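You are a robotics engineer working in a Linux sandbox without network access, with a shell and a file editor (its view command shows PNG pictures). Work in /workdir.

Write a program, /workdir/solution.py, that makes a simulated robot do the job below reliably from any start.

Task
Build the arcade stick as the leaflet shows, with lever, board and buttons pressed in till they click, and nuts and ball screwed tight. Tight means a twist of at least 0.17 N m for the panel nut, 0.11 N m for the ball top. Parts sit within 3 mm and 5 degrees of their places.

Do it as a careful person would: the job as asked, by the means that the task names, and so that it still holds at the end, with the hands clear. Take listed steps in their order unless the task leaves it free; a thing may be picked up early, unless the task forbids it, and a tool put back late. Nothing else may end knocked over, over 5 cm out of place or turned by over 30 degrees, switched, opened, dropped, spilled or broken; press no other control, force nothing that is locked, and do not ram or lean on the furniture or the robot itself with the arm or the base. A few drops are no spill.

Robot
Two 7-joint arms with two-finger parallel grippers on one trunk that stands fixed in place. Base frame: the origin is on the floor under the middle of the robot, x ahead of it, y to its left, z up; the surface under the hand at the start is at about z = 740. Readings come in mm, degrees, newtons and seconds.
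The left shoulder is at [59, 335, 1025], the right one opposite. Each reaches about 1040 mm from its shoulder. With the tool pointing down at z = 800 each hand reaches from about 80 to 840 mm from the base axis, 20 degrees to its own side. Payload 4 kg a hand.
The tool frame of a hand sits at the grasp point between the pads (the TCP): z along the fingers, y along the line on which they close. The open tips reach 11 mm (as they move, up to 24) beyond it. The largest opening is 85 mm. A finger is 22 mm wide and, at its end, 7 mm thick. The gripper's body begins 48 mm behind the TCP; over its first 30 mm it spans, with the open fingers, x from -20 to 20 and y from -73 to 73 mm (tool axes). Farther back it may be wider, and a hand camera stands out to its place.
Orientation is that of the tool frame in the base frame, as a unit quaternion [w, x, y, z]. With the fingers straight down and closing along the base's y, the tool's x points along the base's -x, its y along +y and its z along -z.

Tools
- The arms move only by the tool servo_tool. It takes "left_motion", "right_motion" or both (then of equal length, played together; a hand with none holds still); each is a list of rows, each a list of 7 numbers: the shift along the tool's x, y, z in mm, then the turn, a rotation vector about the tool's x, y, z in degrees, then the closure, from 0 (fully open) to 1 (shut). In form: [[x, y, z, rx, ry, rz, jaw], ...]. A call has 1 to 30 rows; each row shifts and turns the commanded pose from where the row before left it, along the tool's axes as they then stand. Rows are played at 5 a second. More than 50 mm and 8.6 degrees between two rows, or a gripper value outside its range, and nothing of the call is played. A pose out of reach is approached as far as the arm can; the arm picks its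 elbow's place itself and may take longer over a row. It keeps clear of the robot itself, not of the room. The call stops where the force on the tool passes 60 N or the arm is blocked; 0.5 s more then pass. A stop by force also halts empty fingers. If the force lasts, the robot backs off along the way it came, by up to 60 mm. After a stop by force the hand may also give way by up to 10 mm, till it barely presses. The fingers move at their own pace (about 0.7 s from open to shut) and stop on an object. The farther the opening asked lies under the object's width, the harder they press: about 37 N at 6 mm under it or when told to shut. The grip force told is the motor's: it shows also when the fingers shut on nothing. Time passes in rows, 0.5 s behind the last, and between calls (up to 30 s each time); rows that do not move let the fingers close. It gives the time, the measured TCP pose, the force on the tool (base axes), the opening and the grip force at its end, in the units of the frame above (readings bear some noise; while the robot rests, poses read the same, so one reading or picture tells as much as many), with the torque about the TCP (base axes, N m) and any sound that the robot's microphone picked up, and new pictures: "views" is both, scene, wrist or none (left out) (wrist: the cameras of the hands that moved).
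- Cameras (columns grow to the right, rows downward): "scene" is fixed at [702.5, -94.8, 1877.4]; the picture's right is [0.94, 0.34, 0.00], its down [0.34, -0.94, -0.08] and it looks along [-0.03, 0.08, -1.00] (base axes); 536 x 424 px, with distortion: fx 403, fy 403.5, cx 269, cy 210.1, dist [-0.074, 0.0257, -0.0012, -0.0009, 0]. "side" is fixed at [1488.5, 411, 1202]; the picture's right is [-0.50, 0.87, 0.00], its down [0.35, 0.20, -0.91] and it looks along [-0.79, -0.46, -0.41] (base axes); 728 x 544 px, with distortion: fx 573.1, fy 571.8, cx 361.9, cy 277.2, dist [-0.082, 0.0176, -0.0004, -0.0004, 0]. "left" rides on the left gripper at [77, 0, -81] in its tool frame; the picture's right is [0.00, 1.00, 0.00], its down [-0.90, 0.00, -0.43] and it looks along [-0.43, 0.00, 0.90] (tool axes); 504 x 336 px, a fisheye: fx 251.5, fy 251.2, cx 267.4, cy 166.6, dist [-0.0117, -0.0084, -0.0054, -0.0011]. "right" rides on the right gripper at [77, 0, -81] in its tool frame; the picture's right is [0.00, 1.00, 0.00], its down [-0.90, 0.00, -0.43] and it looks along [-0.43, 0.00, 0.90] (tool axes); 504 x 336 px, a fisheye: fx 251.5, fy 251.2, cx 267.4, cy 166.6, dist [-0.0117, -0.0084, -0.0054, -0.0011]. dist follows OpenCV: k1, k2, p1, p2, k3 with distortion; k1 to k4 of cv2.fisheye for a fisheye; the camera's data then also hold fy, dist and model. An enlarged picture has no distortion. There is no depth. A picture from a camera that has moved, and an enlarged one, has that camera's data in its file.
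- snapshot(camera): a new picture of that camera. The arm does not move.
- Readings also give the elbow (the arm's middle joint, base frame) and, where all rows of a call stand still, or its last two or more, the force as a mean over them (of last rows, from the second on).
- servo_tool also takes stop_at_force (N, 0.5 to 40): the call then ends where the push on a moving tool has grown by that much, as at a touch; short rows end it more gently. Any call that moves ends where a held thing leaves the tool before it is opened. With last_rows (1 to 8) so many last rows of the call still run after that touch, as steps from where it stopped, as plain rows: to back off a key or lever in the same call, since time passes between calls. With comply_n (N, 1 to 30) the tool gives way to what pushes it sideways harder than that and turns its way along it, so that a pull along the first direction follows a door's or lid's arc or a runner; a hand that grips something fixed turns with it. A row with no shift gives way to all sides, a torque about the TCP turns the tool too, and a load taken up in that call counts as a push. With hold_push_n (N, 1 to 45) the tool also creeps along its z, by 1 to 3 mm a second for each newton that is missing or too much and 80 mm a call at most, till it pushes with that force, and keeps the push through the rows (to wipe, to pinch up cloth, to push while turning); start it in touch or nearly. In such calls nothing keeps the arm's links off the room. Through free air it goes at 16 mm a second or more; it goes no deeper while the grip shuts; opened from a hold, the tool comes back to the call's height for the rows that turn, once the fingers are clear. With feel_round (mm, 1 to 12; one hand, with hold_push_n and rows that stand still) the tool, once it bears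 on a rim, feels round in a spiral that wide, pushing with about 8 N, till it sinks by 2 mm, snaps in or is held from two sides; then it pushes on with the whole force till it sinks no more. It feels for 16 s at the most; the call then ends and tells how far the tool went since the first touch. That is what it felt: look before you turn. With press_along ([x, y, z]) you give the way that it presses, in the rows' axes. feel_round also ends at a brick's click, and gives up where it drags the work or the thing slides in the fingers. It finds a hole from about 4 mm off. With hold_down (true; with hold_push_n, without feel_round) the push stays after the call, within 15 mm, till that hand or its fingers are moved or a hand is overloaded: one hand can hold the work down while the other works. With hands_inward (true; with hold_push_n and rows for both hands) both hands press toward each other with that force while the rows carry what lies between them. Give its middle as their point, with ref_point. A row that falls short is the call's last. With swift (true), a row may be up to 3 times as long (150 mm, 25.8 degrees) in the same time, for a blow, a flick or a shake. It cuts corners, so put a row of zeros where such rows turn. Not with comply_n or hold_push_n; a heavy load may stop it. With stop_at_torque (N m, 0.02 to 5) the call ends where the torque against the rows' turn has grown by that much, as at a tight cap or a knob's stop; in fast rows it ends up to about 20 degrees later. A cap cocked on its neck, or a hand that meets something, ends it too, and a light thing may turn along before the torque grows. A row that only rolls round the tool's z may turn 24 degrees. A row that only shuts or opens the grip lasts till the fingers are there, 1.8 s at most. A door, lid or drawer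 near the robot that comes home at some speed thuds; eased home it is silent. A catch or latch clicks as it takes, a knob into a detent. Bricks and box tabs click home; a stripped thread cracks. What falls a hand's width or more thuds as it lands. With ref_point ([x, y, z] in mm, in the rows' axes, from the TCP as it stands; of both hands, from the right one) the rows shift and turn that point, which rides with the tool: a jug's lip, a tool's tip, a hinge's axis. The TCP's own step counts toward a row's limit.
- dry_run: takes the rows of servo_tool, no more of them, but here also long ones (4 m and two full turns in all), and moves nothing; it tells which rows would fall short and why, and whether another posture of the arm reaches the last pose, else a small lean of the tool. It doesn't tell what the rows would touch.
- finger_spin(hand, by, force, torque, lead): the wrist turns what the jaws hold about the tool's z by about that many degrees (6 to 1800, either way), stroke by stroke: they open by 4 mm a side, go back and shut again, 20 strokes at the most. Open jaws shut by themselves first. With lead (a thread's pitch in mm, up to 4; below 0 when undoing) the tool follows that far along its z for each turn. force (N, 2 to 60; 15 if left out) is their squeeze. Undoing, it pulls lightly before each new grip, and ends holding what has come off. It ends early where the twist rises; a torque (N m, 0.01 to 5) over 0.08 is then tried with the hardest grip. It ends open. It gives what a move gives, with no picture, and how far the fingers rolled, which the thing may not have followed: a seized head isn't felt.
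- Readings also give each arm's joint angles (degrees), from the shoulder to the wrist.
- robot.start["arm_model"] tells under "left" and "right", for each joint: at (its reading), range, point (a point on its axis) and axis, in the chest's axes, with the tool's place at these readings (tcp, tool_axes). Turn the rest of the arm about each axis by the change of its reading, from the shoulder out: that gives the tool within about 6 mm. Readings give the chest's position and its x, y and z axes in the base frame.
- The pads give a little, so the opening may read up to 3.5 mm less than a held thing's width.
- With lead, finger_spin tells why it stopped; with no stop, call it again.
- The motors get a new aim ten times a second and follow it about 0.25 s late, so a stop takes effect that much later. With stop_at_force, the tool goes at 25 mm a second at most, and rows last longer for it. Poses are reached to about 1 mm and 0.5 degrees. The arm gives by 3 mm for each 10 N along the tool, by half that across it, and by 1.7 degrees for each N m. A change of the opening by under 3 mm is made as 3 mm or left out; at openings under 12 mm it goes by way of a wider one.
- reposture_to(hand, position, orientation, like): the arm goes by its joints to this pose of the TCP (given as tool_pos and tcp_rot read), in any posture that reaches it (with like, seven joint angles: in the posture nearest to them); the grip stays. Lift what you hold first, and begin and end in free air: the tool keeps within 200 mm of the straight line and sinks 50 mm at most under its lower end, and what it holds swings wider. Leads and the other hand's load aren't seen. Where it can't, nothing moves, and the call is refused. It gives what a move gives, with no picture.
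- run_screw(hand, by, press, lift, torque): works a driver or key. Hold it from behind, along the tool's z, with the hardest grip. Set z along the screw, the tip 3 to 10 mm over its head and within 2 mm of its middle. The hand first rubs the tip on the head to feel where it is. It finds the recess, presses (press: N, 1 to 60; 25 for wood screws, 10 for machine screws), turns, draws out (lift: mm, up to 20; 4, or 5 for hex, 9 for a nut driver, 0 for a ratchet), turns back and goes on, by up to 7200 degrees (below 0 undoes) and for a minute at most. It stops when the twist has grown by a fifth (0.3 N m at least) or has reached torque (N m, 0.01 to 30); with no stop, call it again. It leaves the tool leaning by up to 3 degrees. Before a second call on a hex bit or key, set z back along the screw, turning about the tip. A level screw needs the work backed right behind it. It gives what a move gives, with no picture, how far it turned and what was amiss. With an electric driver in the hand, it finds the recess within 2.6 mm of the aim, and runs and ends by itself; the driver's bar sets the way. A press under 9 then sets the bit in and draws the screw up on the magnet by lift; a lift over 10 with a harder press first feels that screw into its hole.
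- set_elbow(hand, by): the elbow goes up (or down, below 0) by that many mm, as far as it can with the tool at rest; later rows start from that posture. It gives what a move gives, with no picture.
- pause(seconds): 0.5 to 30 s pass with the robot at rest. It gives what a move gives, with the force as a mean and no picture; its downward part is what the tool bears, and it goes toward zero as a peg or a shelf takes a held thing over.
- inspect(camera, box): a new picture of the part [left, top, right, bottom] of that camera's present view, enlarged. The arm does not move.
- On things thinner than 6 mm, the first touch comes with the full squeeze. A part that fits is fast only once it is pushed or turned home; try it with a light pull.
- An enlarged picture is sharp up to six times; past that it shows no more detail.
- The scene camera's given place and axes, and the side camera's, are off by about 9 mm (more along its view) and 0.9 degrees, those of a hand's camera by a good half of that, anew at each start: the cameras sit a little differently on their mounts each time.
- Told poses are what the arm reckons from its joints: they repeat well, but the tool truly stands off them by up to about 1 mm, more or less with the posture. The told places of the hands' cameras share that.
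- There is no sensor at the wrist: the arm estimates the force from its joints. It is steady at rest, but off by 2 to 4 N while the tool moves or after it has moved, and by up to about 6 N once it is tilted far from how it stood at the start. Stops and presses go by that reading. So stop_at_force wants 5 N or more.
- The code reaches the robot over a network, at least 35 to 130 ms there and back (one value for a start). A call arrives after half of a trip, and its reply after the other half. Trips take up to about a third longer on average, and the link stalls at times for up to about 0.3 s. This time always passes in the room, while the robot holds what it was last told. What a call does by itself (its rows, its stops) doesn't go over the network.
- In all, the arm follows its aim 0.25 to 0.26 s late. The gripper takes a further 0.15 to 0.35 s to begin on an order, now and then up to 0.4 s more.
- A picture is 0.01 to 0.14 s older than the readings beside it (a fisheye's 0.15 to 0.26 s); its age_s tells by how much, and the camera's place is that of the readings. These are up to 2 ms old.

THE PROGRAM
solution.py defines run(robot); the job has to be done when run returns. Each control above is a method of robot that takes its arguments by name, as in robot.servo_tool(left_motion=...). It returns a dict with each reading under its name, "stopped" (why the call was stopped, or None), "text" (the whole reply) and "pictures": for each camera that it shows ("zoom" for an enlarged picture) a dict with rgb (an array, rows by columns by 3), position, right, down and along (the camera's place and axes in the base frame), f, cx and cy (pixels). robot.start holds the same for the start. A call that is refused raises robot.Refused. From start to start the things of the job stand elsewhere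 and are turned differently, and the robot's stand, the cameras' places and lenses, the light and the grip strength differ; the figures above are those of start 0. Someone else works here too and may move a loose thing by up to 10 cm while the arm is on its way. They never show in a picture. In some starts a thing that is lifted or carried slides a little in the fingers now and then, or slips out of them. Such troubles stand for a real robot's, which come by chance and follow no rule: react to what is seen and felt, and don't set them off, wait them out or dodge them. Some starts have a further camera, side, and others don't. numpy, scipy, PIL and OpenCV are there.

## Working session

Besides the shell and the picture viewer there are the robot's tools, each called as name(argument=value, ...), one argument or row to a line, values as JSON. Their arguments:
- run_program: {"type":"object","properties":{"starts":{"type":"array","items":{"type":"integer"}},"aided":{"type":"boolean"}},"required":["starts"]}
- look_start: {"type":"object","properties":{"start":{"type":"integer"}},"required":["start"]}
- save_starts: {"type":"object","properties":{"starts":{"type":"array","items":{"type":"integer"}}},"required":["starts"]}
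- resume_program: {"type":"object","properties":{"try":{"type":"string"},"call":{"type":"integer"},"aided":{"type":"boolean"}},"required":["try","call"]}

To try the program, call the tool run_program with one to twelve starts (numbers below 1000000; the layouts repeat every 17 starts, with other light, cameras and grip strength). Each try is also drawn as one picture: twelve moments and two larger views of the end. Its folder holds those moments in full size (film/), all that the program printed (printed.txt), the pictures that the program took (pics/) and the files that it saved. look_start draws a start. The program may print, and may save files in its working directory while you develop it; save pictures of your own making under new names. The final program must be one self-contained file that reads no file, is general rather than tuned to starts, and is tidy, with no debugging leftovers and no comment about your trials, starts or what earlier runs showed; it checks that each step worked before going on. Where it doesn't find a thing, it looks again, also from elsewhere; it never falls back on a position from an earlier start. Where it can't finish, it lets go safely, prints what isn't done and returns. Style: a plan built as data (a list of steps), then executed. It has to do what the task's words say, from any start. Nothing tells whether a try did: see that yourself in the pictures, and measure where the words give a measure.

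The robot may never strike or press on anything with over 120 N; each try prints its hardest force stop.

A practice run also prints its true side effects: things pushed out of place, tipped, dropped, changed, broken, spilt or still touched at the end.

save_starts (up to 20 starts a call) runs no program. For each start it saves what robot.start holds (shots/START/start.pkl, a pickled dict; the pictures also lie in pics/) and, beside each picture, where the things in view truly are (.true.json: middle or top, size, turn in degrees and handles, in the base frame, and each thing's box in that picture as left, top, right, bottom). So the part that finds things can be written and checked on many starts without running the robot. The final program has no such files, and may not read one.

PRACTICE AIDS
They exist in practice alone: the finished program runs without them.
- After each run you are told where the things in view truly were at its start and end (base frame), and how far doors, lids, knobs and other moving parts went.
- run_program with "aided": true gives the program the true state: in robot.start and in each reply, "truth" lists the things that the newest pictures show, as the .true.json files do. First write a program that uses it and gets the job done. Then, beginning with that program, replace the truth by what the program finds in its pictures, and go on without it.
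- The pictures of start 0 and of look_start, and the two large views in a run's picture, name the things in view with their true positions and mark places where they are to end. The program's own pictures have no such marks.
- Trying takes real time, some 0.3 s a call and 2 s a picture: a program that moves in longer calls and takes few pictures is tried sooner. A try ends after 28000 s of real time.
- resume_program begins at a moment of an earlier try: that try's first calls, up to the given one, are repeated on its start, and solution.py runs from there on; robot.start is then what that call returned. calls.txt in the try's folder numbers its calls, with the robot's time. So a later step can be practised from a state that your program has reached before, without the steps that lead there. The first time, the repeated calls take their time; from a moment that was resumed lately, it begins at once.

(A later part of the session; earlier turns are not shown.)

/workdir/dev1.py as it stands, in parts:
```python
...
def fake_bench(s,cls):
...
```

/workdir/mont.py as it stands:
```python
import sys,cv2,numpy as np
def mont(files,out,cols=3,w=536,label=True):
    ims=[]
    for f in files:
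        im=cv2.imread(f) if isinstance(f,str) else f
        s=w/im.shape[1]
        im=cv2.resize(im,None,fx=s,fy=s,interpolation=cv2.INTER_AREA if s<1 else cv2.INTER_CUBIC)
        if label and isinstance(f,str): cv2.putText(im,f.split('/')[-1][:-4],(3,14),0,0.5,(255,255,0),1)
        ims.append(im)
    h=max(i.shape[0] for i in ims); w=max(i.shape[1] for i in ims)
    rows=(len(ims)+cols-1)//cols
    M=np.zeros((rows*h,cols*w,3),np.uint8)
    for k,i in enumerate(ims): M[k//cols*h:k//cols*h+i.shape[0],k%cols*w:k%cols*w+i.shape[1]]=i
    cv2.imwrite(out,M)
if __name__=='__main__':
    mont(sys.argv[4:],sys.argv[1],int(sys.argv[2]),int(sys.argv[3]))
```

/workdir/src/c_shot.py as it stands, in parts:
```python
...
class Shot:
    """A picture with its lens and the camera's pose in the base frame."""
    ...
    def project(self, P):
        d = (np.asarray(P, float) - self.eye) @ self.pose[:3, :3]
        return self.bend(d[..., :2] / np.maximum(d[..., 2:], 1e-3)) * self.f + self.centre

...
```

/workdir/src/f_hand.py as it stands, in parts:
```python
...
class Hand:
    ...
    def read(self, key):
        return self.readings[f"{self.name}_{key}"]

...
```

```bash
cd /workdir && cat dev1.py devlib.py dry.py tmp/ed.py tmp/d1.py; cat lg
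```

```text
exec(open('/workdir/devlib.py').read().replace("from mont import mont",""))
class Spy:
    """logs each call"""
    def __init__(s,robot,echo=False):
        s.r=robot;s.start=robot.start;s.Refused=robot.Refused;s.f=open('log.txt','w');s.n=0;s.p=0;s.truth=robot.start.get('truth');s.cpu=time.process_time()
    def note(s,*a): print(*a,file=s.f,flush=True)
    def __getattr__(s,name):
        def f(**k):
            s.n+=1;cpu=time.process_time()-s.cpu
            h=k.get('hand') or ('left' if 'left_motion' in k else 'right' if 'right_motion' in k else None)
            a={q:(f'{len(v)}r{np.sum(v,0)[:6].round(1).tolist()}j{v[-1][6]:.2f}'.replace(' ','') if q.endswith('_motion') else np.round(v,1).tolist() if isinstance(v,(list,float)) else v) for q,v in k.items() if q not in('hand','orientation','like')}
            a=' '.join(f'{q.replace("_motion","")}={v}' for q,v in a.items())
            try: r=getattr(s.r,name)(**k)
            except s.Refused as e: s.note(s.n,name,h,a,'REFUSED',e);s.n-=1;raise
            s.cpu=time.process_time();s.p+=len(r.get('pictures') or {})
            if r.get('truth'): s.truth=r['truth']
            o=f"{s.n} t{r.get('t')} {name} {a}"+(f' cpu{cpu:.1f}' if cpu>.5 else '')
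            if h:
                extra=[l for l in r['text'].split('\n') if not l.startswith(('t:','left_','right_','chest','left joints','right joints','truth'))]
                o+=f" -> {h[0]} {r[h+'_tool_pos']} F{r[h+'_ft_force']} M{r[h+'_torque']} w{r[h+'_width']} g{r[h+'_grip_force']}".replace(', ',',')
                if 'like' in k: o+=f" q{np.round(r[h+'_joint angles']).astype(int).tolist()} dq{np.abs(np.array(r[h+'_joint angles'])-k['like']).max():.1f}".replace(', ',',')
                o+=f" {('STOP '+r['stopped']) if r['stopped'] else ''} {extra or ''}"
                ks=[q for q in r if q not in('stopped','text','t','pictures','truth') and not q.startswith(('left_','right_','chest','left j','right j'))]
                if ks: o+=f" keys{ {q:r[q] for q in ks} }"
            else: o+=f' pic{s.p}'
            s.note(o);return r
        return f
KINDS={'arcade stick case':CASE,'top panel':PANEL,'shaft sleeve':SLEEVE,'dust cover':COVER,'lever unit':LEVER,'encoder board':BOARD,'arcade button':BUTTON,'small button':SMALL}
def truth_things(s):
    th={}
    for f in glob.glob(f'/workdir/shots/{s%17}/pics/*.true.json'):
        for t in json.load(open(f))['things']: th[t['name'],tuple(t['centre'])]=t
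    out=[]
    for t in th.values():
        k=KINDS[t['name']];x,y,_=t['centre']
        if t['tilt']>45: T=flat(x,y,740,t['yaw']+LYING_YAW.get(t['name'],0))@k.rests['lying']
        else: T=flat(x,y,740,t['yaw'])@k.rests['upright']
        out.append(Thing(t['name'],k,None,T))
    e=pickle.load(open('/workdir/tmp/easels.pkl','rb'))[s%17]
    out.append(Thing('easel',LEAFLET,None,flat(e[0],e[1],740,e[2])@LEAFLET.rests['upright']))
    return out
LYING_YAW={'lever unit':180}
def start_no(): return int(re.findall(r'start(\d+)',os.getcwd())[-1])
import re,copyreg
class _P(pickle.Pickler):
    def persistent_id(s,o):
        if isinstance(o,Spy): return 'robot'
        if isinstance(o,(Kind,Solid)):
            for k,v in globals().items():
                if v is o: return k
                if isinstance(v,Kind) and v.solid is o: return k+'.solid'
        if isinstance(o,type) and globals().get(o.__name__) is o and o.__module__ not in sys.modules.keys()-{'__main__','builtins',globals().get('__name__')}: return o.__name__
def save(o,f):
    with open(f,'wb') as h: _P(h).dump(o)
def load(f,robot=None):
    class U(pickle.Unpickler):
        def persistent_load(s,k): return robot if k=='robot' else eval(k,globals())
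    return U(open(f,'rb')).load()
def report(b,s):
    tt=truth_things(s);o=''
    for t in b.things:
        c=[u for u in tt if u.kind is t.kind]
        if t.pose is None: o+=f' [{t.name} MISSING]'
        elif c:
            u=min(c,key=lambda u:np.linalg.norm(u.middle-t.middle));o+=f' {t.name[:3]}{np.linalg.norm(u.middle-t.middle):.0f}'
            if t.kind.period or t.rest=='lying': o+=f'/{wrap(gap(u.pose,t.pose)[1],t.kind.period if t.rest=="upright" else 360):.0f}'
    return o
SPY=[None];NPIC=[0]
_init=Spy.__init__
def _i(s,r,**k): _init(s,r,**k);SPY[0]=s
Spy.__init__=_i
def trace(*a,shot=None,items=()):
    msg=' '.join(f'{x:.2f}' if isinstance(x,float) else str(x).replace('  ',' ') for x in a)
    if shot is not None and SPY[0]:
        NPIC[0]+=1;n=f'v{NPIC[0]:03d}';msg+=' '+n
        save((shot,items),n+'.pkl') if KEEP else None
        cv2.imwrite(n+'.jpg',draw(shot,items,504/shot.size[0] if not shot.fisheye else 1.5,gain=1.4))
    (SPY[0].note if SPY[0] else print)('##',msg)
KEEP=True
def _gs(s):
    d=dict(s.__dict__);d['rgb']=s.rgb.astype(np.uint8);d['fields']={};del d['smooth'],d['tone'];return d
def _ss(s,d):
    s.__dict__.update(d);s.rgb=np.float32(s.rgb);s.smooth=cv2.GaussianBlur(s.rgb,(0,0),.7);s.tone=cv2.transform(np.log(s.smooth+30),TONES)
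Shot.__getstate__=_gs;Shot.__setstate__=_ss
def resume(robot,f,cls):
    robot=Spy(robot);b=load(f,robot);b.__class__=cls;robot.n=getattr(b,'calls',0)
    b.hands[0].readings.update({k:v for k,v in robot.start.items() if k!='pictures'})
    for h in b.hands:
        if not hasattr(h,'aim'): h.aim=h.pose
    return b
def check(b,name):
    b.calls=b.robot.n;save(b,name+'.pkl');trace('checkpoint',name,b.calls)
def named(b,n): return [t for t in b.things if t.name==n and t.seat is None][0]
def why(h,ways,bodies,opening):
    for w in ways:
        G=np.array(w.poses);sp=hand_spheres(opening);c=placed(G,sp);r=sp[:,3]
        low=(c[...,2]-r).min()-740;room=clearance(bodies,c,r).min()
        if h.arm.span(G).max()>760: continue
        i,Q=h.arm.postures(G[-1:])
        ar=h.arm_room(h.arm.chain(Q)[1],bodies) if len(Q) else None
        print(h.name,'z',G[-1][:3,2],'span',h.arm.span(G).round(),f'low {low:.1f}',(c[-1,:,2]-r).argmin(),f'room {room:.1f}',ar,h.arm.slack(Q) if len(Q) else '')
def fake_bench(s,cls):
    class R: start=pickle.load(open(f'/workdir/shots/{s%17}/start.pkl','rb'))
    b=cls(R);tt=truth_things(s)
    for t in b.things:
        c=[u for u in tt if u.kind is t.kind]
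        if c: t.pose=c[0].pose;tt.remove(c[0])
    rng=np.random.default_rng(s)
    for t in b.things:
        while t.pose is None:
            p=np.array([rng.uniform(250,600),rng.uniform(-200,300),740])
            if clearance(b.bodies(),(p+Z*10)[None,None],20.)[0]>=38: t.pose=flat(*p,0)@t.kind.rests['upright']
    b.table=cv2.convexHull(np.float32(np.vstack([apply(T,s.cloud) for s,T in b.bodies(b.leaflet)])[:,:2]))
    return b
def plot(b,label='',extra=(),k=.42):
    im=np.full((int(1000*k),int(1130*k),3),255,np.uint8)
    def px(P): P=np.atleast_2d(P);return np.c_[(P[:,0]-20)*k,(480-P[:,1])*k].round().astype(np.int32)
    for h in b.hands: cv2.circle(im,tuple(px(h.arm.shoulder)[0].tolist()),int(700*k),(200,200,200),1);cv2.circle(im,tuple(px(h.arm.shoulder)[0].tolist()),4,(0,0,0),-1)
    col={'red':(0,0,255),'yellow':(0,200,220),'green':(0,150,0),'blue':(255,0,0),'white':(200,0,200),'black':(0,0,0),'brass':(0,120,200),'grey':(90,90,90)}
    for t in [t for t in b.things if t.pose is not None]:
        for s,T in t.bodies():
            P=np.vstack([s.lines(2.)[0],s.drawn(2.)[0],s.cloud])
            for p in px(apply(T,P)): cv2.circle(im,tuple(p.tolist()),0,col[t.colour],-1)
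        if t.kind is CASE: cv2.circle(im,tuple(px(apply(t.pose,(*LEVER_AT,0)))[0].tolist()),6,(200,0,200),1)
    for P,c in extra:
        for p in px(P): cv2.circle(im,tuple(p.tolist()),1,c,-1)
    cv2.putText(im,str(label),(3,16),0,.55,(0,0,0),1);return im
def show(r): trace([l for l in r['text'].split('\n') if not l.startswith(('left_','right_','chest','t:','left j','right j'))])
def rebuild(b,fits):
    b.case.solid=merged([(CASE.solid,np.eye(4))]+[(k.solid,T) for k,T in fits])
def upgrade(b):
    for t in b.things:
        if not hasattr(t,'visited'): t.visited=[]
    return b
def tr(b,label):
    o={}
    for c in ('scene','right'):
        r=b.robot.snapshot(camera=c);o.update({t['name'][:5]:t['foot_top_z'] for t in r['truth'] if t['name'] in('lever unit','shaft sleeve') or 'ball' in t['name']})
    h=b.hands[1];trace(label,h.pose[:3,3],h.force,h.sounds,o)
def report_moves(b):
    old=getattr(b,'_old',None);b._old=[(t.name,t.middle,t.rest) for t in b.loose() if t.pose is not None]
    if old is None: return ''
    out=''
    for n,m,r in b._old:
        d=min([np.linalg.norm(m-q) for k,q,_ in old if k==n] or [999])
        if d>12: out+=f' {n}>{d:.0f}@{m.round().astype(int).tolist()}{r[0]}'
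    return out
import glob,json,pickle,os,sys,time
for f in sorted(glob.glob('/workdir/src/[a-x]_*.py')): exec(compile(open(f).read(),f,'exec'))
from mont import mont
np.set_printoptions(suppress=True,precision=2,linewidth=200)
def loadpic(f):
    f=f[:-4] if f.endswith('.png') else f
    d=json.load(open(f+'.json'));d['rgb']=cv2.imread(f+'.png')[...,::-1];return d
def draw(shot,items,k=2,crop=None,gain=1):
    im=np.clip(255*(shot.rgb/255)**(1/gain),0,255).astype(np.uint8)[...,::-1]
    x0=y0=0
    if crop is not None:
        P,half=crop;c=shot.project(np.array(P,float));h=half*shot.scale(np.array(P,float));x0,y0=c-h;k=k/(2*h)
        im=cv2.warpAffine(im,np.array([[k,0,-x0*k],[0,k,-y0*k]]),(int(2*h*k+.5),)*2,flags=cv2.INTER_CUBIC)
    else: im=cv2.warpAffine(im,np.array([[k,0,0],[0,k,0]],float),(int(im.shape[1]*k),int(im.shape[0]*k)),flags=cv2.INTER_CUBIC)
    for solid,T in items:
        _,uv,_,_=outline(shot,solid,T)
        for p in (uv-(x0,y0))*k:
            if abs(p).max()<5000: cv2.circle(im,tuple((p*16).round().astype(int).tolist()),12,(255,0,255),-1,cv2.LINE_AA,4)
    return im
def sharp(shot,solid,T,step=.5):
    _,uv,n,_=outline(shot,solid,T,step)
    ok=shot.shows(uv);uv,n=uv[ok],n[ok]
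    a=shot.colours(uv+n*.8,shot.smooth);b=shot.colours(uv-n*.8,shot.smooth)
    g=np.linalg.norm(a-b,axis=1)/(1+.011*(a+b).mean(1))
    return (g/(g+5)).mean()
def fitdims(make,p,views,free,steps=(.8,.4,.2,.1),fixed=(),step=.5,shared=False):
    p=np.array(p,float)
    for h in steps:
        for rep in range(2):
            S=make(p)
            if shared:
                T=refine([s for s,_ in views],S,views[0][1],free)[0];views=[(s,T) for s,_ in views]
            else: views=[(s,refine([s],S,T,free)[0]) for s,T in views]
            for i in range(len(p)):
                if i in fixed: continue
                c=[]
                for k in (0,-2,-1,1,2):
                    q=p.copy();q[i]+=k*h;S=make(q);c.append((sum(sharp(s,S,T,step) for s,T in views),-abs(k),q[i]))
                p[i]=max(c)[2]
    print('dims',p,[T[:3,3] for _,T in views]);return p,views
"""offline logic test: perception and contact are stubbed, kinematics are real"""
exec(open('/workdir/dev1.py').read())
import traceback
LOG=[]
def trace(*a,**k):
    if a[0] in('stage','case','TROUBLE','WARN'): LOG.append(' '.join(f'{x:.0f}' if isinstance(x,float) else str(np.round(x,1)) if isinstance(x,np.ndarray) else str(x) for x in a))
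def check(b,n): pass
class Refused(Exception): pass
def fake_call(h,control,**k):
    R=h.readings;n=h.name;out={'stopped':None};b=h.bench;b.calls+=1
    def put(T,q):
        x,y,z,w=Rotation.from_matrix(T[:3,:3]).as_quat();R[n+'_tcp_rot']=[w,x,y,z];R[n+'_tool_pos']=T[:3,3].copy();R[n+'_joint angles']=q
    if control=='reposture_to':
        w,x,y,z=k['orientation'];T=frame(Rotation.from_quat([x,y,z,w]).as_matrix(),k['position']);Q,ok=h.arm.solve(T,k['like'])
        if not ok[0] or h.arm.slack(Q[0])<0: trace('WARN','reposture refused',b.now);raise Refused('no')
        put(T,Q[0])
    elif control=='servo_tool':
        T,q=h.pose,h.joints;warn=set()
        for r in k[n+'_motion']:
            if np.linalg.norm(r[:3])>50 or np.linalg.norm(r[3:5])>8.6 or abs(r[5])>(24 if np.linalg.norm(r[3:5])<1e-3 else 8.6): warn.add('row too long')
            if np.abs(r[:6]).max()<1e-9: continue
            T=T@frame(rot(r[3:6]),r[:3]);Q,ok=h.arm.solve(T,q);q=Q[0]
            if not ok[0]: warn.add('reach')
            if h.arm.slack(q)<0: warn.add(f'limit{np.minimum(q-h.arm.low,h.arm.high-q).argmin()+1}')
        if h.arm_room(h.arm.chain(q)[1],b.bodies())[0]<-3: warn.add('arm hits')
        if warn: trace('WARN',b.now,n,warn,traceback.extract_stack()[-4].name)
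        put(T,q);R[n+'_width']=max(85*(1-r[6]),b.obstacle if r[6]>.99 else 0)
    elif control=='finger_spin': out.update({'stopped':'the twist rose to the torque asked for','fingers rolled':2160.})
    return out
Hand.call=fake_call
def fp(h,seated,above): h.move(seated);h.move(shifted(seated,Z*10));h.sounds.append('snap')
Hand.press=fp
class NoShot: blockers=[]
Hand.look=lambda h,*a:NoShot()
refine=lambda s,so,T,*a,**k:T
agreement=lambda *a:1.
class Dry(Builder):
    obstacle=0;calls=0;now=''
    def locate(s,h,t,reach=0): return t.pose
    def locate_seat(s,*a): pass
    def check_load(s,h): return True
    def take_stock(s): pass
    def take(s,way,t): s.obstacle=way.note.width;return super().take(way,t)
    def slide(s,way,t): s.obstacle=4;trace('stage','slide',t.name,way.hand.name);return super().slide(way,t)
def jiggle(b,seed):
    rng=np.random.default_rng(seed)
    for t in b.things[1:]:
        for _ in range(20):
            big=t.solid.radius>70
            T=shifted(turned(t.pose,Z*rng.uniform(-1,1)*(10 if big else 180),t.middle),np.r_[rng.uniform(-1,1,2)*(15 if big else 25),0])
            P=apply(T,t.solid.cloud[::2])
            if clearance(b.bodies(t),P[None],0.)[0]>20: t.pose=T;break
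def one(s):
    LOG.clear();t0=time.process_time();b=fake_bench(s,Dry);b.robot.Refused=Refused
    if s>=17: jiggle(b,s)
    for h in b.hands: h.bench=b
    im=plot(b,s);res='ok'
    for h in b.hands: h.move(shifted(h.aim,Z*max(0,1070-h.pose[2,3])));b.park(h)
    try:
        for st in PLAN[1:]:
            b.now=st.what;b.attempt(st)
            if st is PLAN[1]: im=np.hstack([im,plot(b,'set')])
    except Defeat as e: res=f'FAILED at {b.now}'
    except Exception: res=f'CRASH at {b.now} '+traceback.format_exc()[-700:]
    cv2.imwrite(f'tmp/dry{s}.png',np.hstack([im,plot(b,'end')]))
    open(f'tmp/dry{s}.txt','w').write('\n'.join(LOG)+'\n')
    st=[l.split()[1]+(':'+l.split()[2] if l.split()[1]=='slide' else '') for l in LOG if l.startswith('stage')]
    return f"{s} {res} cpu{time.process_time()-t0:.0f} calls{b.calls} {' '.join(st)}"+''.join('\n    '+l[:150] for l in dict.fromkeys(l for l in LOG if l.startswith(('WARN','TROUBLE'))))
if __name__=='__main__':
    import multiprocessing as mp,io,contextlib
    TRIES=2
    def q(s):
        with contextlib.redirect_stdout(io.StringIO()): return one(s)
    with mp.get_context('fork').Pool(2) as p:
        for r in p.imap_unordered(q,eval(sys.argv[1])): print(r,flush=True)
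def sub(f,a,b,n=1):
    f='/workdir/src/'+[x for x in __import__('os').listdir('/workdir/src') if x.startswith(f+'_')][0]
    s=open(f).read();assert a in s,(f,a);open(f,'w').write(s.replace(a,b,n))
def cut(f,a,b,new):
    f='/workdir/src/'+[x for x in __import__('os').listdir('/workdir/src') if x.startswith(f+'_')][0]
    s=open(f).read();i=s.index(a);j=s.index(b,i) if b else len(s);open(f,'w').write(s[:i]+new+s[j:])
__name__='x'
exec(open('/workdir/dry.py').read())
TRIES=1
def upto(s):
    LOG.clear();b=fake_bench(s,Dry);b.robot.Refused=Refused
    if s>=17: jiggle(b,s)
    for h in b.hands: h.bench=b
    for h in b.hands: h.move(shifted(h.aim,Z*max(0,1070-h.pose[2,3])));b.park(h)
    try:
        for st in PLAN[1:]: b.now=st.what;st.action(b,*st.arguments)
    except Trouble as e: print(s,b.now,e,[f.name for f in traceback.extract_tb(e.__traceback__)])
    return b,st
def count(b,t,but=()):
    for g in t.kind.grips+t.kind.pinches:
        for rest in dict.fromkeys(('upright',t.rest)):
            if rest!=t.rest and g not in t.kind.grips: continue
            ways=turnovers(t,g,rest)
            n=[len(list(h.feasible(ways,b.bodies(t,*but),g.opening))) for h in b.hands]
            if sum(n): print('  ',np.round(g.point),np.round(g.closing,1) if g.closing is not None else None,rest,len(ways),n)
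#!/bin/bash
# lg RUN FROMPATTERN : compact log
d=$(ls -d /workdir/runs/$1* | tail -1); sed -n "/${2:-.}/,\$p" $d/log.txt | sed -E "s/ keys\{.*//; s/servo_tool /S /; s/reposture_to position=/R /; s/ M\[[^]]*\]//; s/ dq[0-9.]+//; s/stop_at_force/saf/; s/(left|right)=//; s/\.0([],])/\1/g" | grep -v -E "^[0-9]+ tNone|1r\[0,0,0,0,0,0\]j0.00" | cut -c1-${3:-200}
```

```bash
cd /workdir && cat src/e_parts.py src/g_sight.py
```

```text
# ---------------------------------------------------------------- the kit, in mm; origins lie under the middle

TABLE = 740.0
FLOOR, RIM, DECK = 8.0, 50.0, 54.0
LEVER_AT, BOARD_AT = (-82, -24), (-70, 42)
STUDS = [(-115, 58), (115, 58)]
BUTTON_HOLES = {"red": [(-20, -57), (-20, -17)], "yellow": [(19, -44), (19, -4)],
                "green": [(58, -44), (58, -4)], "blue": [(97, -51), (97, -11)]}
BIG_HOLES = [hole for column in BUTTON_HOLES.values() for hole in column]
SMALL_HOLES = [(19, 56), (58, 56)]
EASEL_LEAN = 29.7
PITCH = 1.0


class Grip(collections.namedtuple("Grip", "point closing width bite play", defaults=[14.0])):
    """The fingers close along closing (None: any way across the thing's axis), their tips bite past the point."""

    @property
    def opening(self):
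        return self.width + self.play


class Kind:
    """A kind of thing.

    rests: how it can lie, as its frame over a point of the table. period: the turn after which it is the same.
    grips: the first one is for fitting it. pinches: rough grips, only for setting it elsewhere.
    """

    def __init__(self, solid, grips=(), pinches=(), period=0, lying=None, inverted=None, height=0.0, usual="upright"):
        self.solid, self.grips, self.pinches, self.period, self.usual = solid, list(grips), list(pinches), period, usual
        self.rests = {"upright": frame(p=Z * height)}
        for name, tilt in (("lying", lying), ("inverted", inverted)):
            if tilt:
                R = rot(Y * tilt)
                low = (solid.cloud @ R.T)[:, 2].min()
                self.rests[name] = frame(R, -(R @ solid.middle) * (1, 1, 0) - low * Z)


def box(x, y, z0, z1, at=(0, 0)):
    return (at[0] - x, at[1] - y, z0), (at[0] + x, at[1] + y, z1)


def slants(point, u, v, bite):
    """Grips at a slant on the rectangle that u and v span round the point."""
    ways = [math.cos(a) * unit(u) + math.sin(a) * unit(v) for a in np.radians(range(15, 180, 15))]
    return [Grip(point, way, abs(way @ u) + abs(way @ v), bite) for way in ways]


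def button(r, flange, plunger, usual):
    solid = Solid([(0, 0, r, 2.7, 27), (0, 0, flange, 27, 29.7), (0, 0, plunger, 30.7, 34), (0, 0, r - 2, 0, 2.6)])
    return Kind(solid, [Grip((0, 0, 28.3), None, 2 * flange, 5)], slants((0, 0, 17), 2 * flange * Y, 33 * Z, 8), lying=85, inverted=180, usual=usual)


BRACKETS = [box(*size, 15, 15, np.add(LEVER_AT, np.multiply(at, (i, j))))
            for i in (-1, 1) for j in (-1, 1) for size, at in (((6, 1.5), (20, 27.9)), ((1.5, 6), (27.9, 20)))]
CASE = Kind(Solid(
    [(x, y, r, FLOOR, top) for x, y in STUDS for r, top in ((6, RIM), (3, 66))]
    + [(BOARD_AT[0] + x, BOARD_AT[1], r, FLOOR, top) for x in (-24, 24) for r, top in ((5, 13.5), (2, 19))],
    [box(130, 1.5, 0, RIM, (0, y)) for y in (-83.5, 83.5)] + [box(1.5, 85, 0, RIM, (x, 0)) for x in (-128.5, 128.5)]
    + [box(130, 85, 0, FLOOR)], patches=BRACKETS + [box(126.3, 81.6, FLOOR, FLOOR)]), period=360)
CASE_MARKS = Solid(CASE.solid.cylinders, patches=BRACKETS)
PANEL = Kind(Solid(
    boxes=[box(130, 85, 0, 4)],
    rings=[(x, y, r, 4) for holes, r in ((BIG_HOLES, 15), (SMALL_HOLES, 12), ([LEVER_AT], 8), (STUDS, 3.3))
           for x, y in holes]),
    [Grip((*np.mean(pair, 0), 4), Y, 10, 10, 21) for pair in BUTTON_HOLES.values()], period=360, height=12.0)
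LEVER = Kind(
    Solid([(0, 0, 10, 32.5, 35), (0, 0, 3.9, 35, 79.5), (0, 0, 3, 79.5, 88)], [box(26, 26, 0, 30), box(26, 26, 30, 32.5)],
          patches=[box(13.2, 0, 8.7, 22.5, (0, s)) for s in (-26, 26)] + [box(0, 13.2, 8.7, 22.5, (s, 0)) for s in (-26, 26)]),
    [Grip((0, 0, 29), Y, 52, 6.5), Grip((0, 0, 18), Y, 52, 8)],
    slants((-4, 0, 16), 52 * Y, 32.5 * Z, 9) + [Grip((-17, 0, 16), Z, 32.5, 3), Grip((0, 0, 52), Y, 7.8, 7)],
    period=90, lying=90, usual="lying")
BOARD = Kind(
    Solid(boxes=[box(30, 17, 0, 1.6)] + [box(17, 4.5, 1.6, 13, (0, y)) for y in (-12.5, 12.5)],
          rings=[(x, 0, 2.4, 1.6) for x in (-24, 24)], patches=[box(5, 5, 3, 3)]),
    [Grip((0, 0, 8), Y, 34, 4.5)], slants((0, 0, 8), 34 * Y, 34 * X, 4.5), period=180)
BUTTON, SMALL = button(14.85, 17, 12.7, "upright"), button(11.85, 14, 9.7, "lying")
NUT = Kind(Solid([(0, 0, 12.8, 0, 10)], rings=[(0, 0, 3.3, 10)]), [Grip((0, 0, 6), None, 25.6, 2.5)])
SLEEVE = Kind(Solid([(0, 0, 7, 0, 40.6)], rings=[(0, 0, 4.3, 40.6)]), [Grip((0, 0, 28), None, 14, 5)], lying=90)
COVER = Kind(Solid([(0, 0, 19, 0, 1.6), (0, 0, 9.6, 1.6, 11.4)], rings=[(0, 0, 7.2, 11.4)]), [Grip((0, 0, 7), None, 19.2, 3.5)])
BALL = Kind(Solid(sphere=17.5), [Grip((0, 0, 0), None, 35, 8)], height=17.3)
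LEAFLET = Kind(Solid(boxes=[((-210, -3, 0), (210, 0, 305))]), period=360)
LEAFLET.rests["upright"] = frame(rot(X * EASEL_LEAN), Z)
EASEL_FOOT = Solid(boxes=[((-210, -180, 0), (210, -10, 12)), ((-180, -165, 0), (180, -95, 160))])


class Thing:
    def __init__(self, name, kind, colour=None, pose=None):
        self.name, self.kind, self.colour, self.pose = name, kind, colour, pose
        self.solid, self.seat, self.visited = kind.solid, None, []

    @property
    def middle(self):
        return apply(self.pose, self.kind.solid.middle)

    @property
    def rest(self):
        up = self.pose[2, 2]
        return "upright" if up > 0.7 else "inverted" if up < -0.7 else "lying"

    def bodies(self, pose=None):
        """The solids that it stands in the way with."""
        pose = self.pose if pose is None else pose
        foot = [(EASEL_FOOT, pose @ inverse(LEAFLET.rests["upright"]))] if self.kind is LEAFLET else []
        return [(self.solid, pose)] + foot


def kit():
    things = [Thing("leaflet", LEAFLET, "grey"), Thing("case", CASE, "grey"), Thing("panel", PANEL, "grey"),
              Thing("lever", LEVER, "white"), Thing("board", BOARD, "green"), Thing("sleeve", SLEEVE, "red"),
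              Thing("dust cover", COVER, "black"), Thing("ball", BALL, "red")]
    for _ in range(2):
        things += [Thing("nut", NUT, "brass"), Thing("small button", SMALL, "white")]
        things += [Thing(colour + " button", BUTTON, colour) for colour in BUTTON_HOLES]
    return things


def clearance(bodies, centres, radii):
    """For each row of spheres, the least room between them and the bodies, counted up to 40 mm."""
    P, r = centres.reshape(-1, 3), np.broadcast_to(radii, centres.shape[:-1]).ravel()
    room = np.full(len(P), 40.0)
    for solid, T in bodies:
        corners = apply(T, solid.cloud)
        low, high = corners.min(0) - 40, corners.max(0) + 40
        near = np.flatnonzero(P[:, 2] - r < high[2])
        for axis in (0, 1):
            near = near[(P[near, axis] + r[near] > low[axis]) & (P[near, axis] - r[near] < high[axis])]
        if len(near):
            room[near] = np.minimum(room[near], solid.distance(apply(inverse(T), P[near])) - r[near])
    return room.reshape(centres.shape[:-1]).min(-1)


# ---------------------------------------------------------------- finding things

SURE, CLEAR = 0.24, 0.4
CAP = np.array([0.0, 0.0, 27.0])


def colour_share(shot, thing, T):
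    """How much of its silhouette has the thing's colour, and how little of what is just round it."""
    solid, tint = thing.kind.solid, tints(shot)[thing.colour]
    hull = cv2.convexHull(shot.project(apply(T, solid.cloud)).astype(np.float32))[:, 0]
    middle = shot.project(apply(T, solid.middle))
    inside = (middle + (hull - middle) * np.array([0.35, 0.55, 0.7, 0.85])[:, None, None]).reshape(-1, 2)
    around = hull + unit(hull - middle) * 5 * shot.scale(apply(T, solid.middle))
    share = min(1.0, shot.colours(inside, tint).mean() / (0.5 if thing.kind in (BUTTON, BALL, SMALL, NUT) else 0.25))
    return float(share * (1 - shot.colours(around, tint).mean() * (thing.colour in BUTTON_HOLES)))


def resting(kind, rest, spot, step=None):
    """The poses of a kind that rests so with its middle over a spot."""
    period = 360 if rest == "lying" else kind.period
    step = step or np.clip(600 / kind.solid.radius, 6, 20)
    lie = kind.rests[rest]
    lie = shifted(lie, -apply(lie, kind.solid.middle) * (1, 1, 0))
    return [flat(*spot, yaw) @ lie for yaw in np.linspace(0, period, max(1, math.ceil(period / step)), endpoint=False)]


def fit_resting(shot, solid, poses, reach, turns=True, tries=3):
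    """The best of the poses, slid and turned on the surface that they rest on: (agreement, pose)."""
    best = 0.0, poses[0]
    for _, T in search(shot, solid, poses, reach)[:tries]:
        step = min(4.0, 200 / solid.radius)
        for near in (15.0, 4.0) if reach > 30 else (4.0,):
            options = [turned(T, Z * step * k, apply(T, solid.middle)) for k in (range(-2, 3) if turns else [0])]
            T = (search(shot, solid, options, near) or [(0, T)])[0][1]
        T = refine([shot], solid, T, [4, 4, 0, 0, 0, 4 * turns])
        best = max(best, (agreement(shot, solid, T), T), key=lambda pair: pair[0])
    return best


def case_facing(shot, T):
    """The case's outline is the same after half a turn; its studs, pegs and brackets are not."""
    options = [T, T @ flat(0, 0, 0, 180)]
    return max(options, key=lambda T: sum(score for score, _ in search(shot, CASE_MARKS, [T], 4)))


def round_spots(view, inner, outer, count):
    """Pixels of a top view that edges run round at about these radii."""
    dx, dy = np.meshgrid(*[np.arange(-outer, outer + 1.0)] * 2)
    r2 = np.maximum(dx * dx + dy * dy, 1)
    ring = (r2 >= inner ** 2) * (r2 <= outer ** 2) / r2 ** 1.5
    field = edge_field(view, 1.0)[1:-1, 1:-1]
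    heat = sum(cv2.filter2D(field[..., k], -1, np.float32(ring * lobes), borderType=cv2.BORDER_CONSTANT)
               for k, lobes in enumerate((dx * dx - dy * dy, 2 * dx * dy)))
    heat = cv2.GaussianBlur(heat, (0, 0), 2.0) * (view.hidden == 0)
    spots = []
    while len(spots) < count:
        v, u = np.unravel_index(heat.argmax(), heat.shape)
        spots.append(np.array([u, v], float))
        cv2.circle(heat, (int(u), int(v)), outer + 4, -1, -1)
    return spots


def sightings(view, thing, spots, floor):
    """How well the thing fits at each of the spots that have its colour: (score, pose) pairs."""
    kind, out = thing.kind, []
    patch = np.dstack(np.meshgrid(*[np.linspace(-0.5, 0.5, 9) * kind.solid.radius] * 2))
    for uv in spots:
        if view.colours(uv + patch, tints(view)[thing.colour]).mean() > (0.03 if kind is SLEEVE else 0.15):
            for rest, lie in kind.rests.items():
                height = apply(lie, kind.solid.middle)[2]
                poses = resting(kind, rest, view.on_plane(uv, floor + height) - height * Z)
                score, T = fit_resting(view, kind.solid, poses, 0.65 * kind.solid.radius, len(poses) > 1)
                out.append((score * colour_share(view, thing, T) * (1 if rest == kind.usual else 0.8), T))
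    return out


def large_sighting(view, thing):
    kind = thing.kind
    if kind is LEAFLET:
        poses = [flat(x, y, TABLE, yaw) @ kind.rests["upright"]
                 for x in range(450, 900, 100) for y in range(-400, 100, 100) for yaw in range(-28, 22, 7)]
        poses = [T for _, T in search(view, kind.solid, poses, 70)[:20]]
        return fit_resting(view, kind.solid, poses, 39)
    if thing.solid is not kind.solid:
        poses = [turned(thing.pose, Z * a, thing.middle) for a in range(-40, 41, 4)]
        return fit_resting(view, thing.solid, [T for _, T in search(view, thing.solid, poses, 150)[:5]], 39)
    poses = [T for _, T in search(view, kind.solid, resting(kind, "upright", (750, 50, TABLE)), 480)[:10]]
    score, T = fit_resting(view, kind.solid, poses, 39)
    return score, case_facing(view, T) if kind is CASE else T


def identify(view, things, floor=TABLE):
    """Gives each thing the best place in a top view that no other has a better claim to: {thing: pose}."""
    found = {}

    def claim(thing, score, T):
        if score > SURE and thing not in found and view.shows(view.project(apply(T, thing.kind.solid.middle))):
            found[thing] = T
            view.hide(silhouette(view, thing.solid, T, 3.0))

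    for thing in [t for kind in (LEAFLET, PANEL, CASE) for t in things if t.kind is kind]:
        claim(thing, *large_sighting(view, thing))
    for kinds, inner, outer, count in (((LEVER, BOARD), 14, 32, 30), ((BUTTON, BALL, SMALL, NUT, COVER, SLEEVE), 5, 19, 34)):
        group, seen = [t for t in things if t.kind in kinds], {}
        spots = round_spots(view, inner, outer, count) if group else []
        for thing in group:
            if thing.name not in seen:
                seen[thing.name] = sightings(view, thing, spots, floor)
        for score, T, thing in sorted(((*pair, t) for t in group for pair in seen[t.name]), key=lambda c: -c[0]):
            claim(thing, score, T)
    return found


def adjust_camera(observations, marks, looseness, spread):
    """Finds how a camera sits off its told pose, from (shot, mark's index, pixel) observations of level marks.

    looseness: by how many mm the marks may be off; spread: the same for the camera, in mm and degrees.
    Gives the camera's correction, the marks, and by how much each observation misses.
    """
    if len(observations) < 3:
        raise Trouble("too few buttons show")

    def model(x):
        return frame(rot(x[3:6] * spread[3:]), x[:3] * spread[:3]), marks + looseness * x[6:].reshape(-1, 2) @ [X, Y]

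    def misses(x):
        fix, P = model(x)
        for shot, _, _ in observations:
            shot.pose = shot.told @ fix
        return np.array([(shot.project(P[i]) - uv) / (0.6 if shot.fisheye else 0.35) for shot, i, uv in observations])

    x, weights = np.zeros(6 + 2 * len(marks)), np.ones((len(observations), 1))
    for width in (12, 6, 3, 2, 2):
        x = least_squares(lambda x: np.r_[x, (misses(x) * weights).ravel()], x, max_nfev=4).x
        miss = np.linalg.norm(misses(x), axis=1)
        weights = 1 / np.sqrt(1 + (miss[:, None] / width) ** 2)
    return *model(x), miss


def mark_sightings(shots, marks, places, reach):
    """Where the pictures show the caps of standing buttons that are expected at these places."""
    out = []
    for shot in shots:
        for i, (thing, P) in enumerate(zip(marks, places)):
            ray = unit(P - shot.eye)
            if shot.shows(shot.project(P), 20) and min(-ray[2], ray @ shot.pose[:3, 2]) > 0.7:
                _, T = fit_resting(shot, BUTTON.solid, [frame(p=P - CAP)], reach, False)
                T = refine([shot], BUTTON.solid, T, [4, 4, 4, 0, 0, 0])
                if agreement(shot, BUTTON.solid, T) * colour_share(shot, thing, T) > 0.4:
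                    out.append((shot, i, shot.project(apply(T, CAP))))
    return out
```

```bash
cd /workdir && python3 mont.py tmp/m.png 2 700 shots/7/pics/000_scene.png shots/15/pics/000_scene.png && python3 - <<'E'
import cv2,numpy as np
a=cv2.imread('/workdir/tmp/dry7.png');b=cv2.imread('/workdir/tmp/dry15.png')
w=min(a.shape[1],b.shape[1])
cv2.imwrite('/workdir/tmp/m2.png',np.vstack([a[:,:w],b[:,:w]]))
E
cat tmp/dry7.txt tmp/dry15.txt
```

```text
case ('left', array([-100.,   40.]), np.float64(75.00000000000001)) ['yellow button', 'nut', 'blue button']
stage yellow button right 34 [ 0.  0. -1.] [ 0.  0. -1.] [295. 120. 740.]
stage nut right 26 [ 0.  0. -1.] [ 0.  0. -1.] [ 535. -135.  740.]
stage blue button right 34 [ 0.  0. -1.] [ 0.  0. -1.] [340. -60. 740.]
stage slide case left
stage slide leaflet right
TROUBLE fit the lever no arm can get at the lever
TROUBLE fit the lever no arm can get at the lever
case ('left', array([-100.,  -40.]), np.float64(29.999999999999993)) ['red button', 'blue button']
stage red button right 34 [ 0.  0. -1.] [ 0.  0. -1.] [295.  45. 740.]
stage blue button right 34 [ 0.  0. -1.] [ 0.  0. -1.] [340. 105. 740.]
stage slide case left
TROUBLE fit the lever no arm can get at the lever
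TROUBLE fit the lever no arm can get at the lever
```

View /workdir/tmp/m.png

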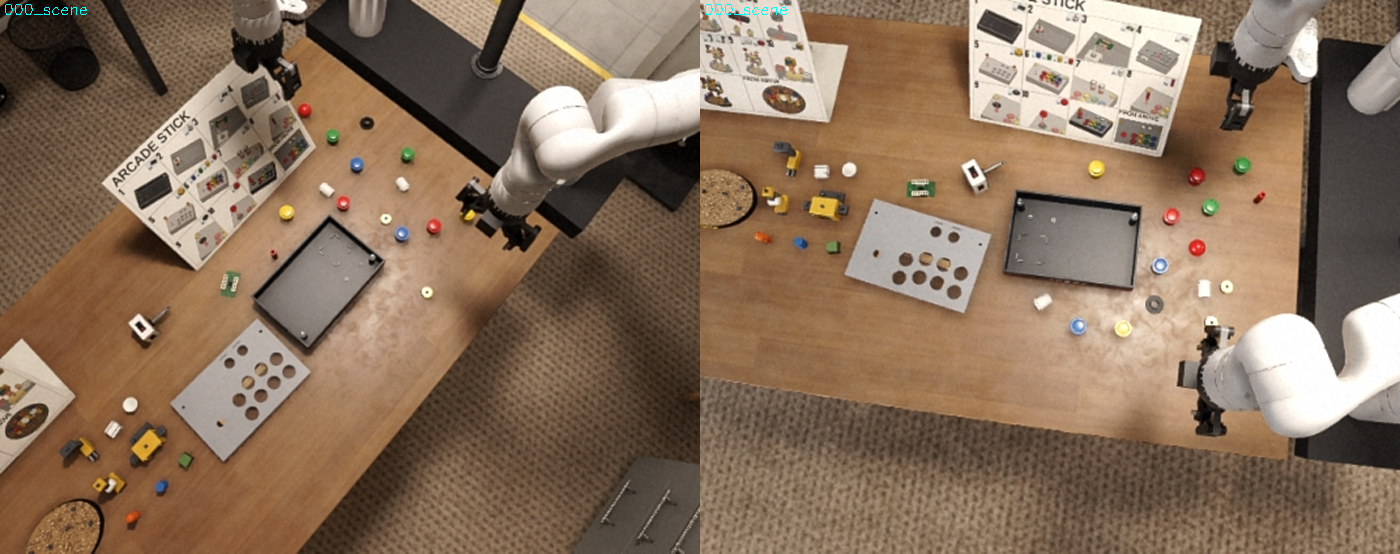

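View /workdir/tmp/m2.png

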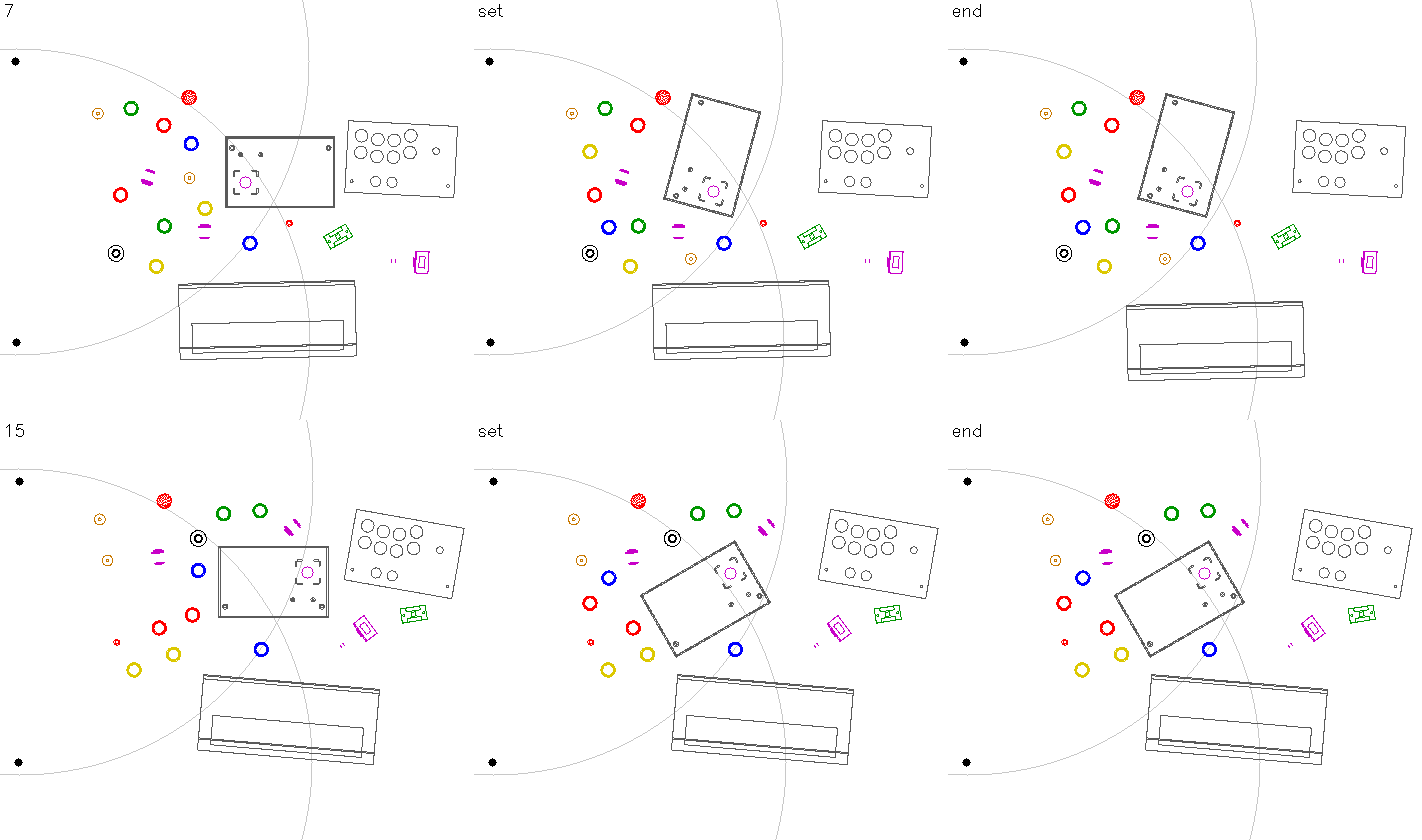

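```bash
cd /workdir && cat > tmp/edges.py <<'E'
exec(open('/workdir/dev1.py').read())
ims=[]
for s in range(17):
    b=fake_bench(s,Builder)
    sh=Shot(b.robot.start['pictures']['scene'])
    k=.3
    xs=np.arange(50,1150,1/k);ys=np.arange(650,-650,-1/k)
    P=np.dstack([*np.meshgrid(xs,ys),np.full((len(ys),len(xs)),740.)])
    uv=sh.project(P.reshape(-1,3)).reshape(*P.shape[:2],2).astype(np.float32)
    im=cv2.remap(np.uint8(sh.rgb),uv[...,0],uv[...,1],cv2.INTER_LINEAR)[...,::-1].copy()
    h=b.table[:,0];cv2.polylines(im,[np.int32(np.c_[(h[:,0]-50)*k,(650-h[:,1])*k])],True,(255,0,255))
    for y in (300,400,500): cv2.line(im,(0,int((650-y)*k)),(15,int((650-y)*k)),(0,255,0))
    for x in (200,300): cv2.line(im,(int((x-50)*k),0),(int((x-50)*k),15),(0,255,0))
    cv2.putText(im,str(s),(300,16),0,.5,(0,255,255),1);ims.append(im)
ims.append(ims[0]*0)
cv2.imwrite('tmp/m.png',np.vstack([np.hstack(ims[i:i+6]) for i in (0,6,12)]))
E
python3 tmp/edges.py
```

```text
(no output)
```

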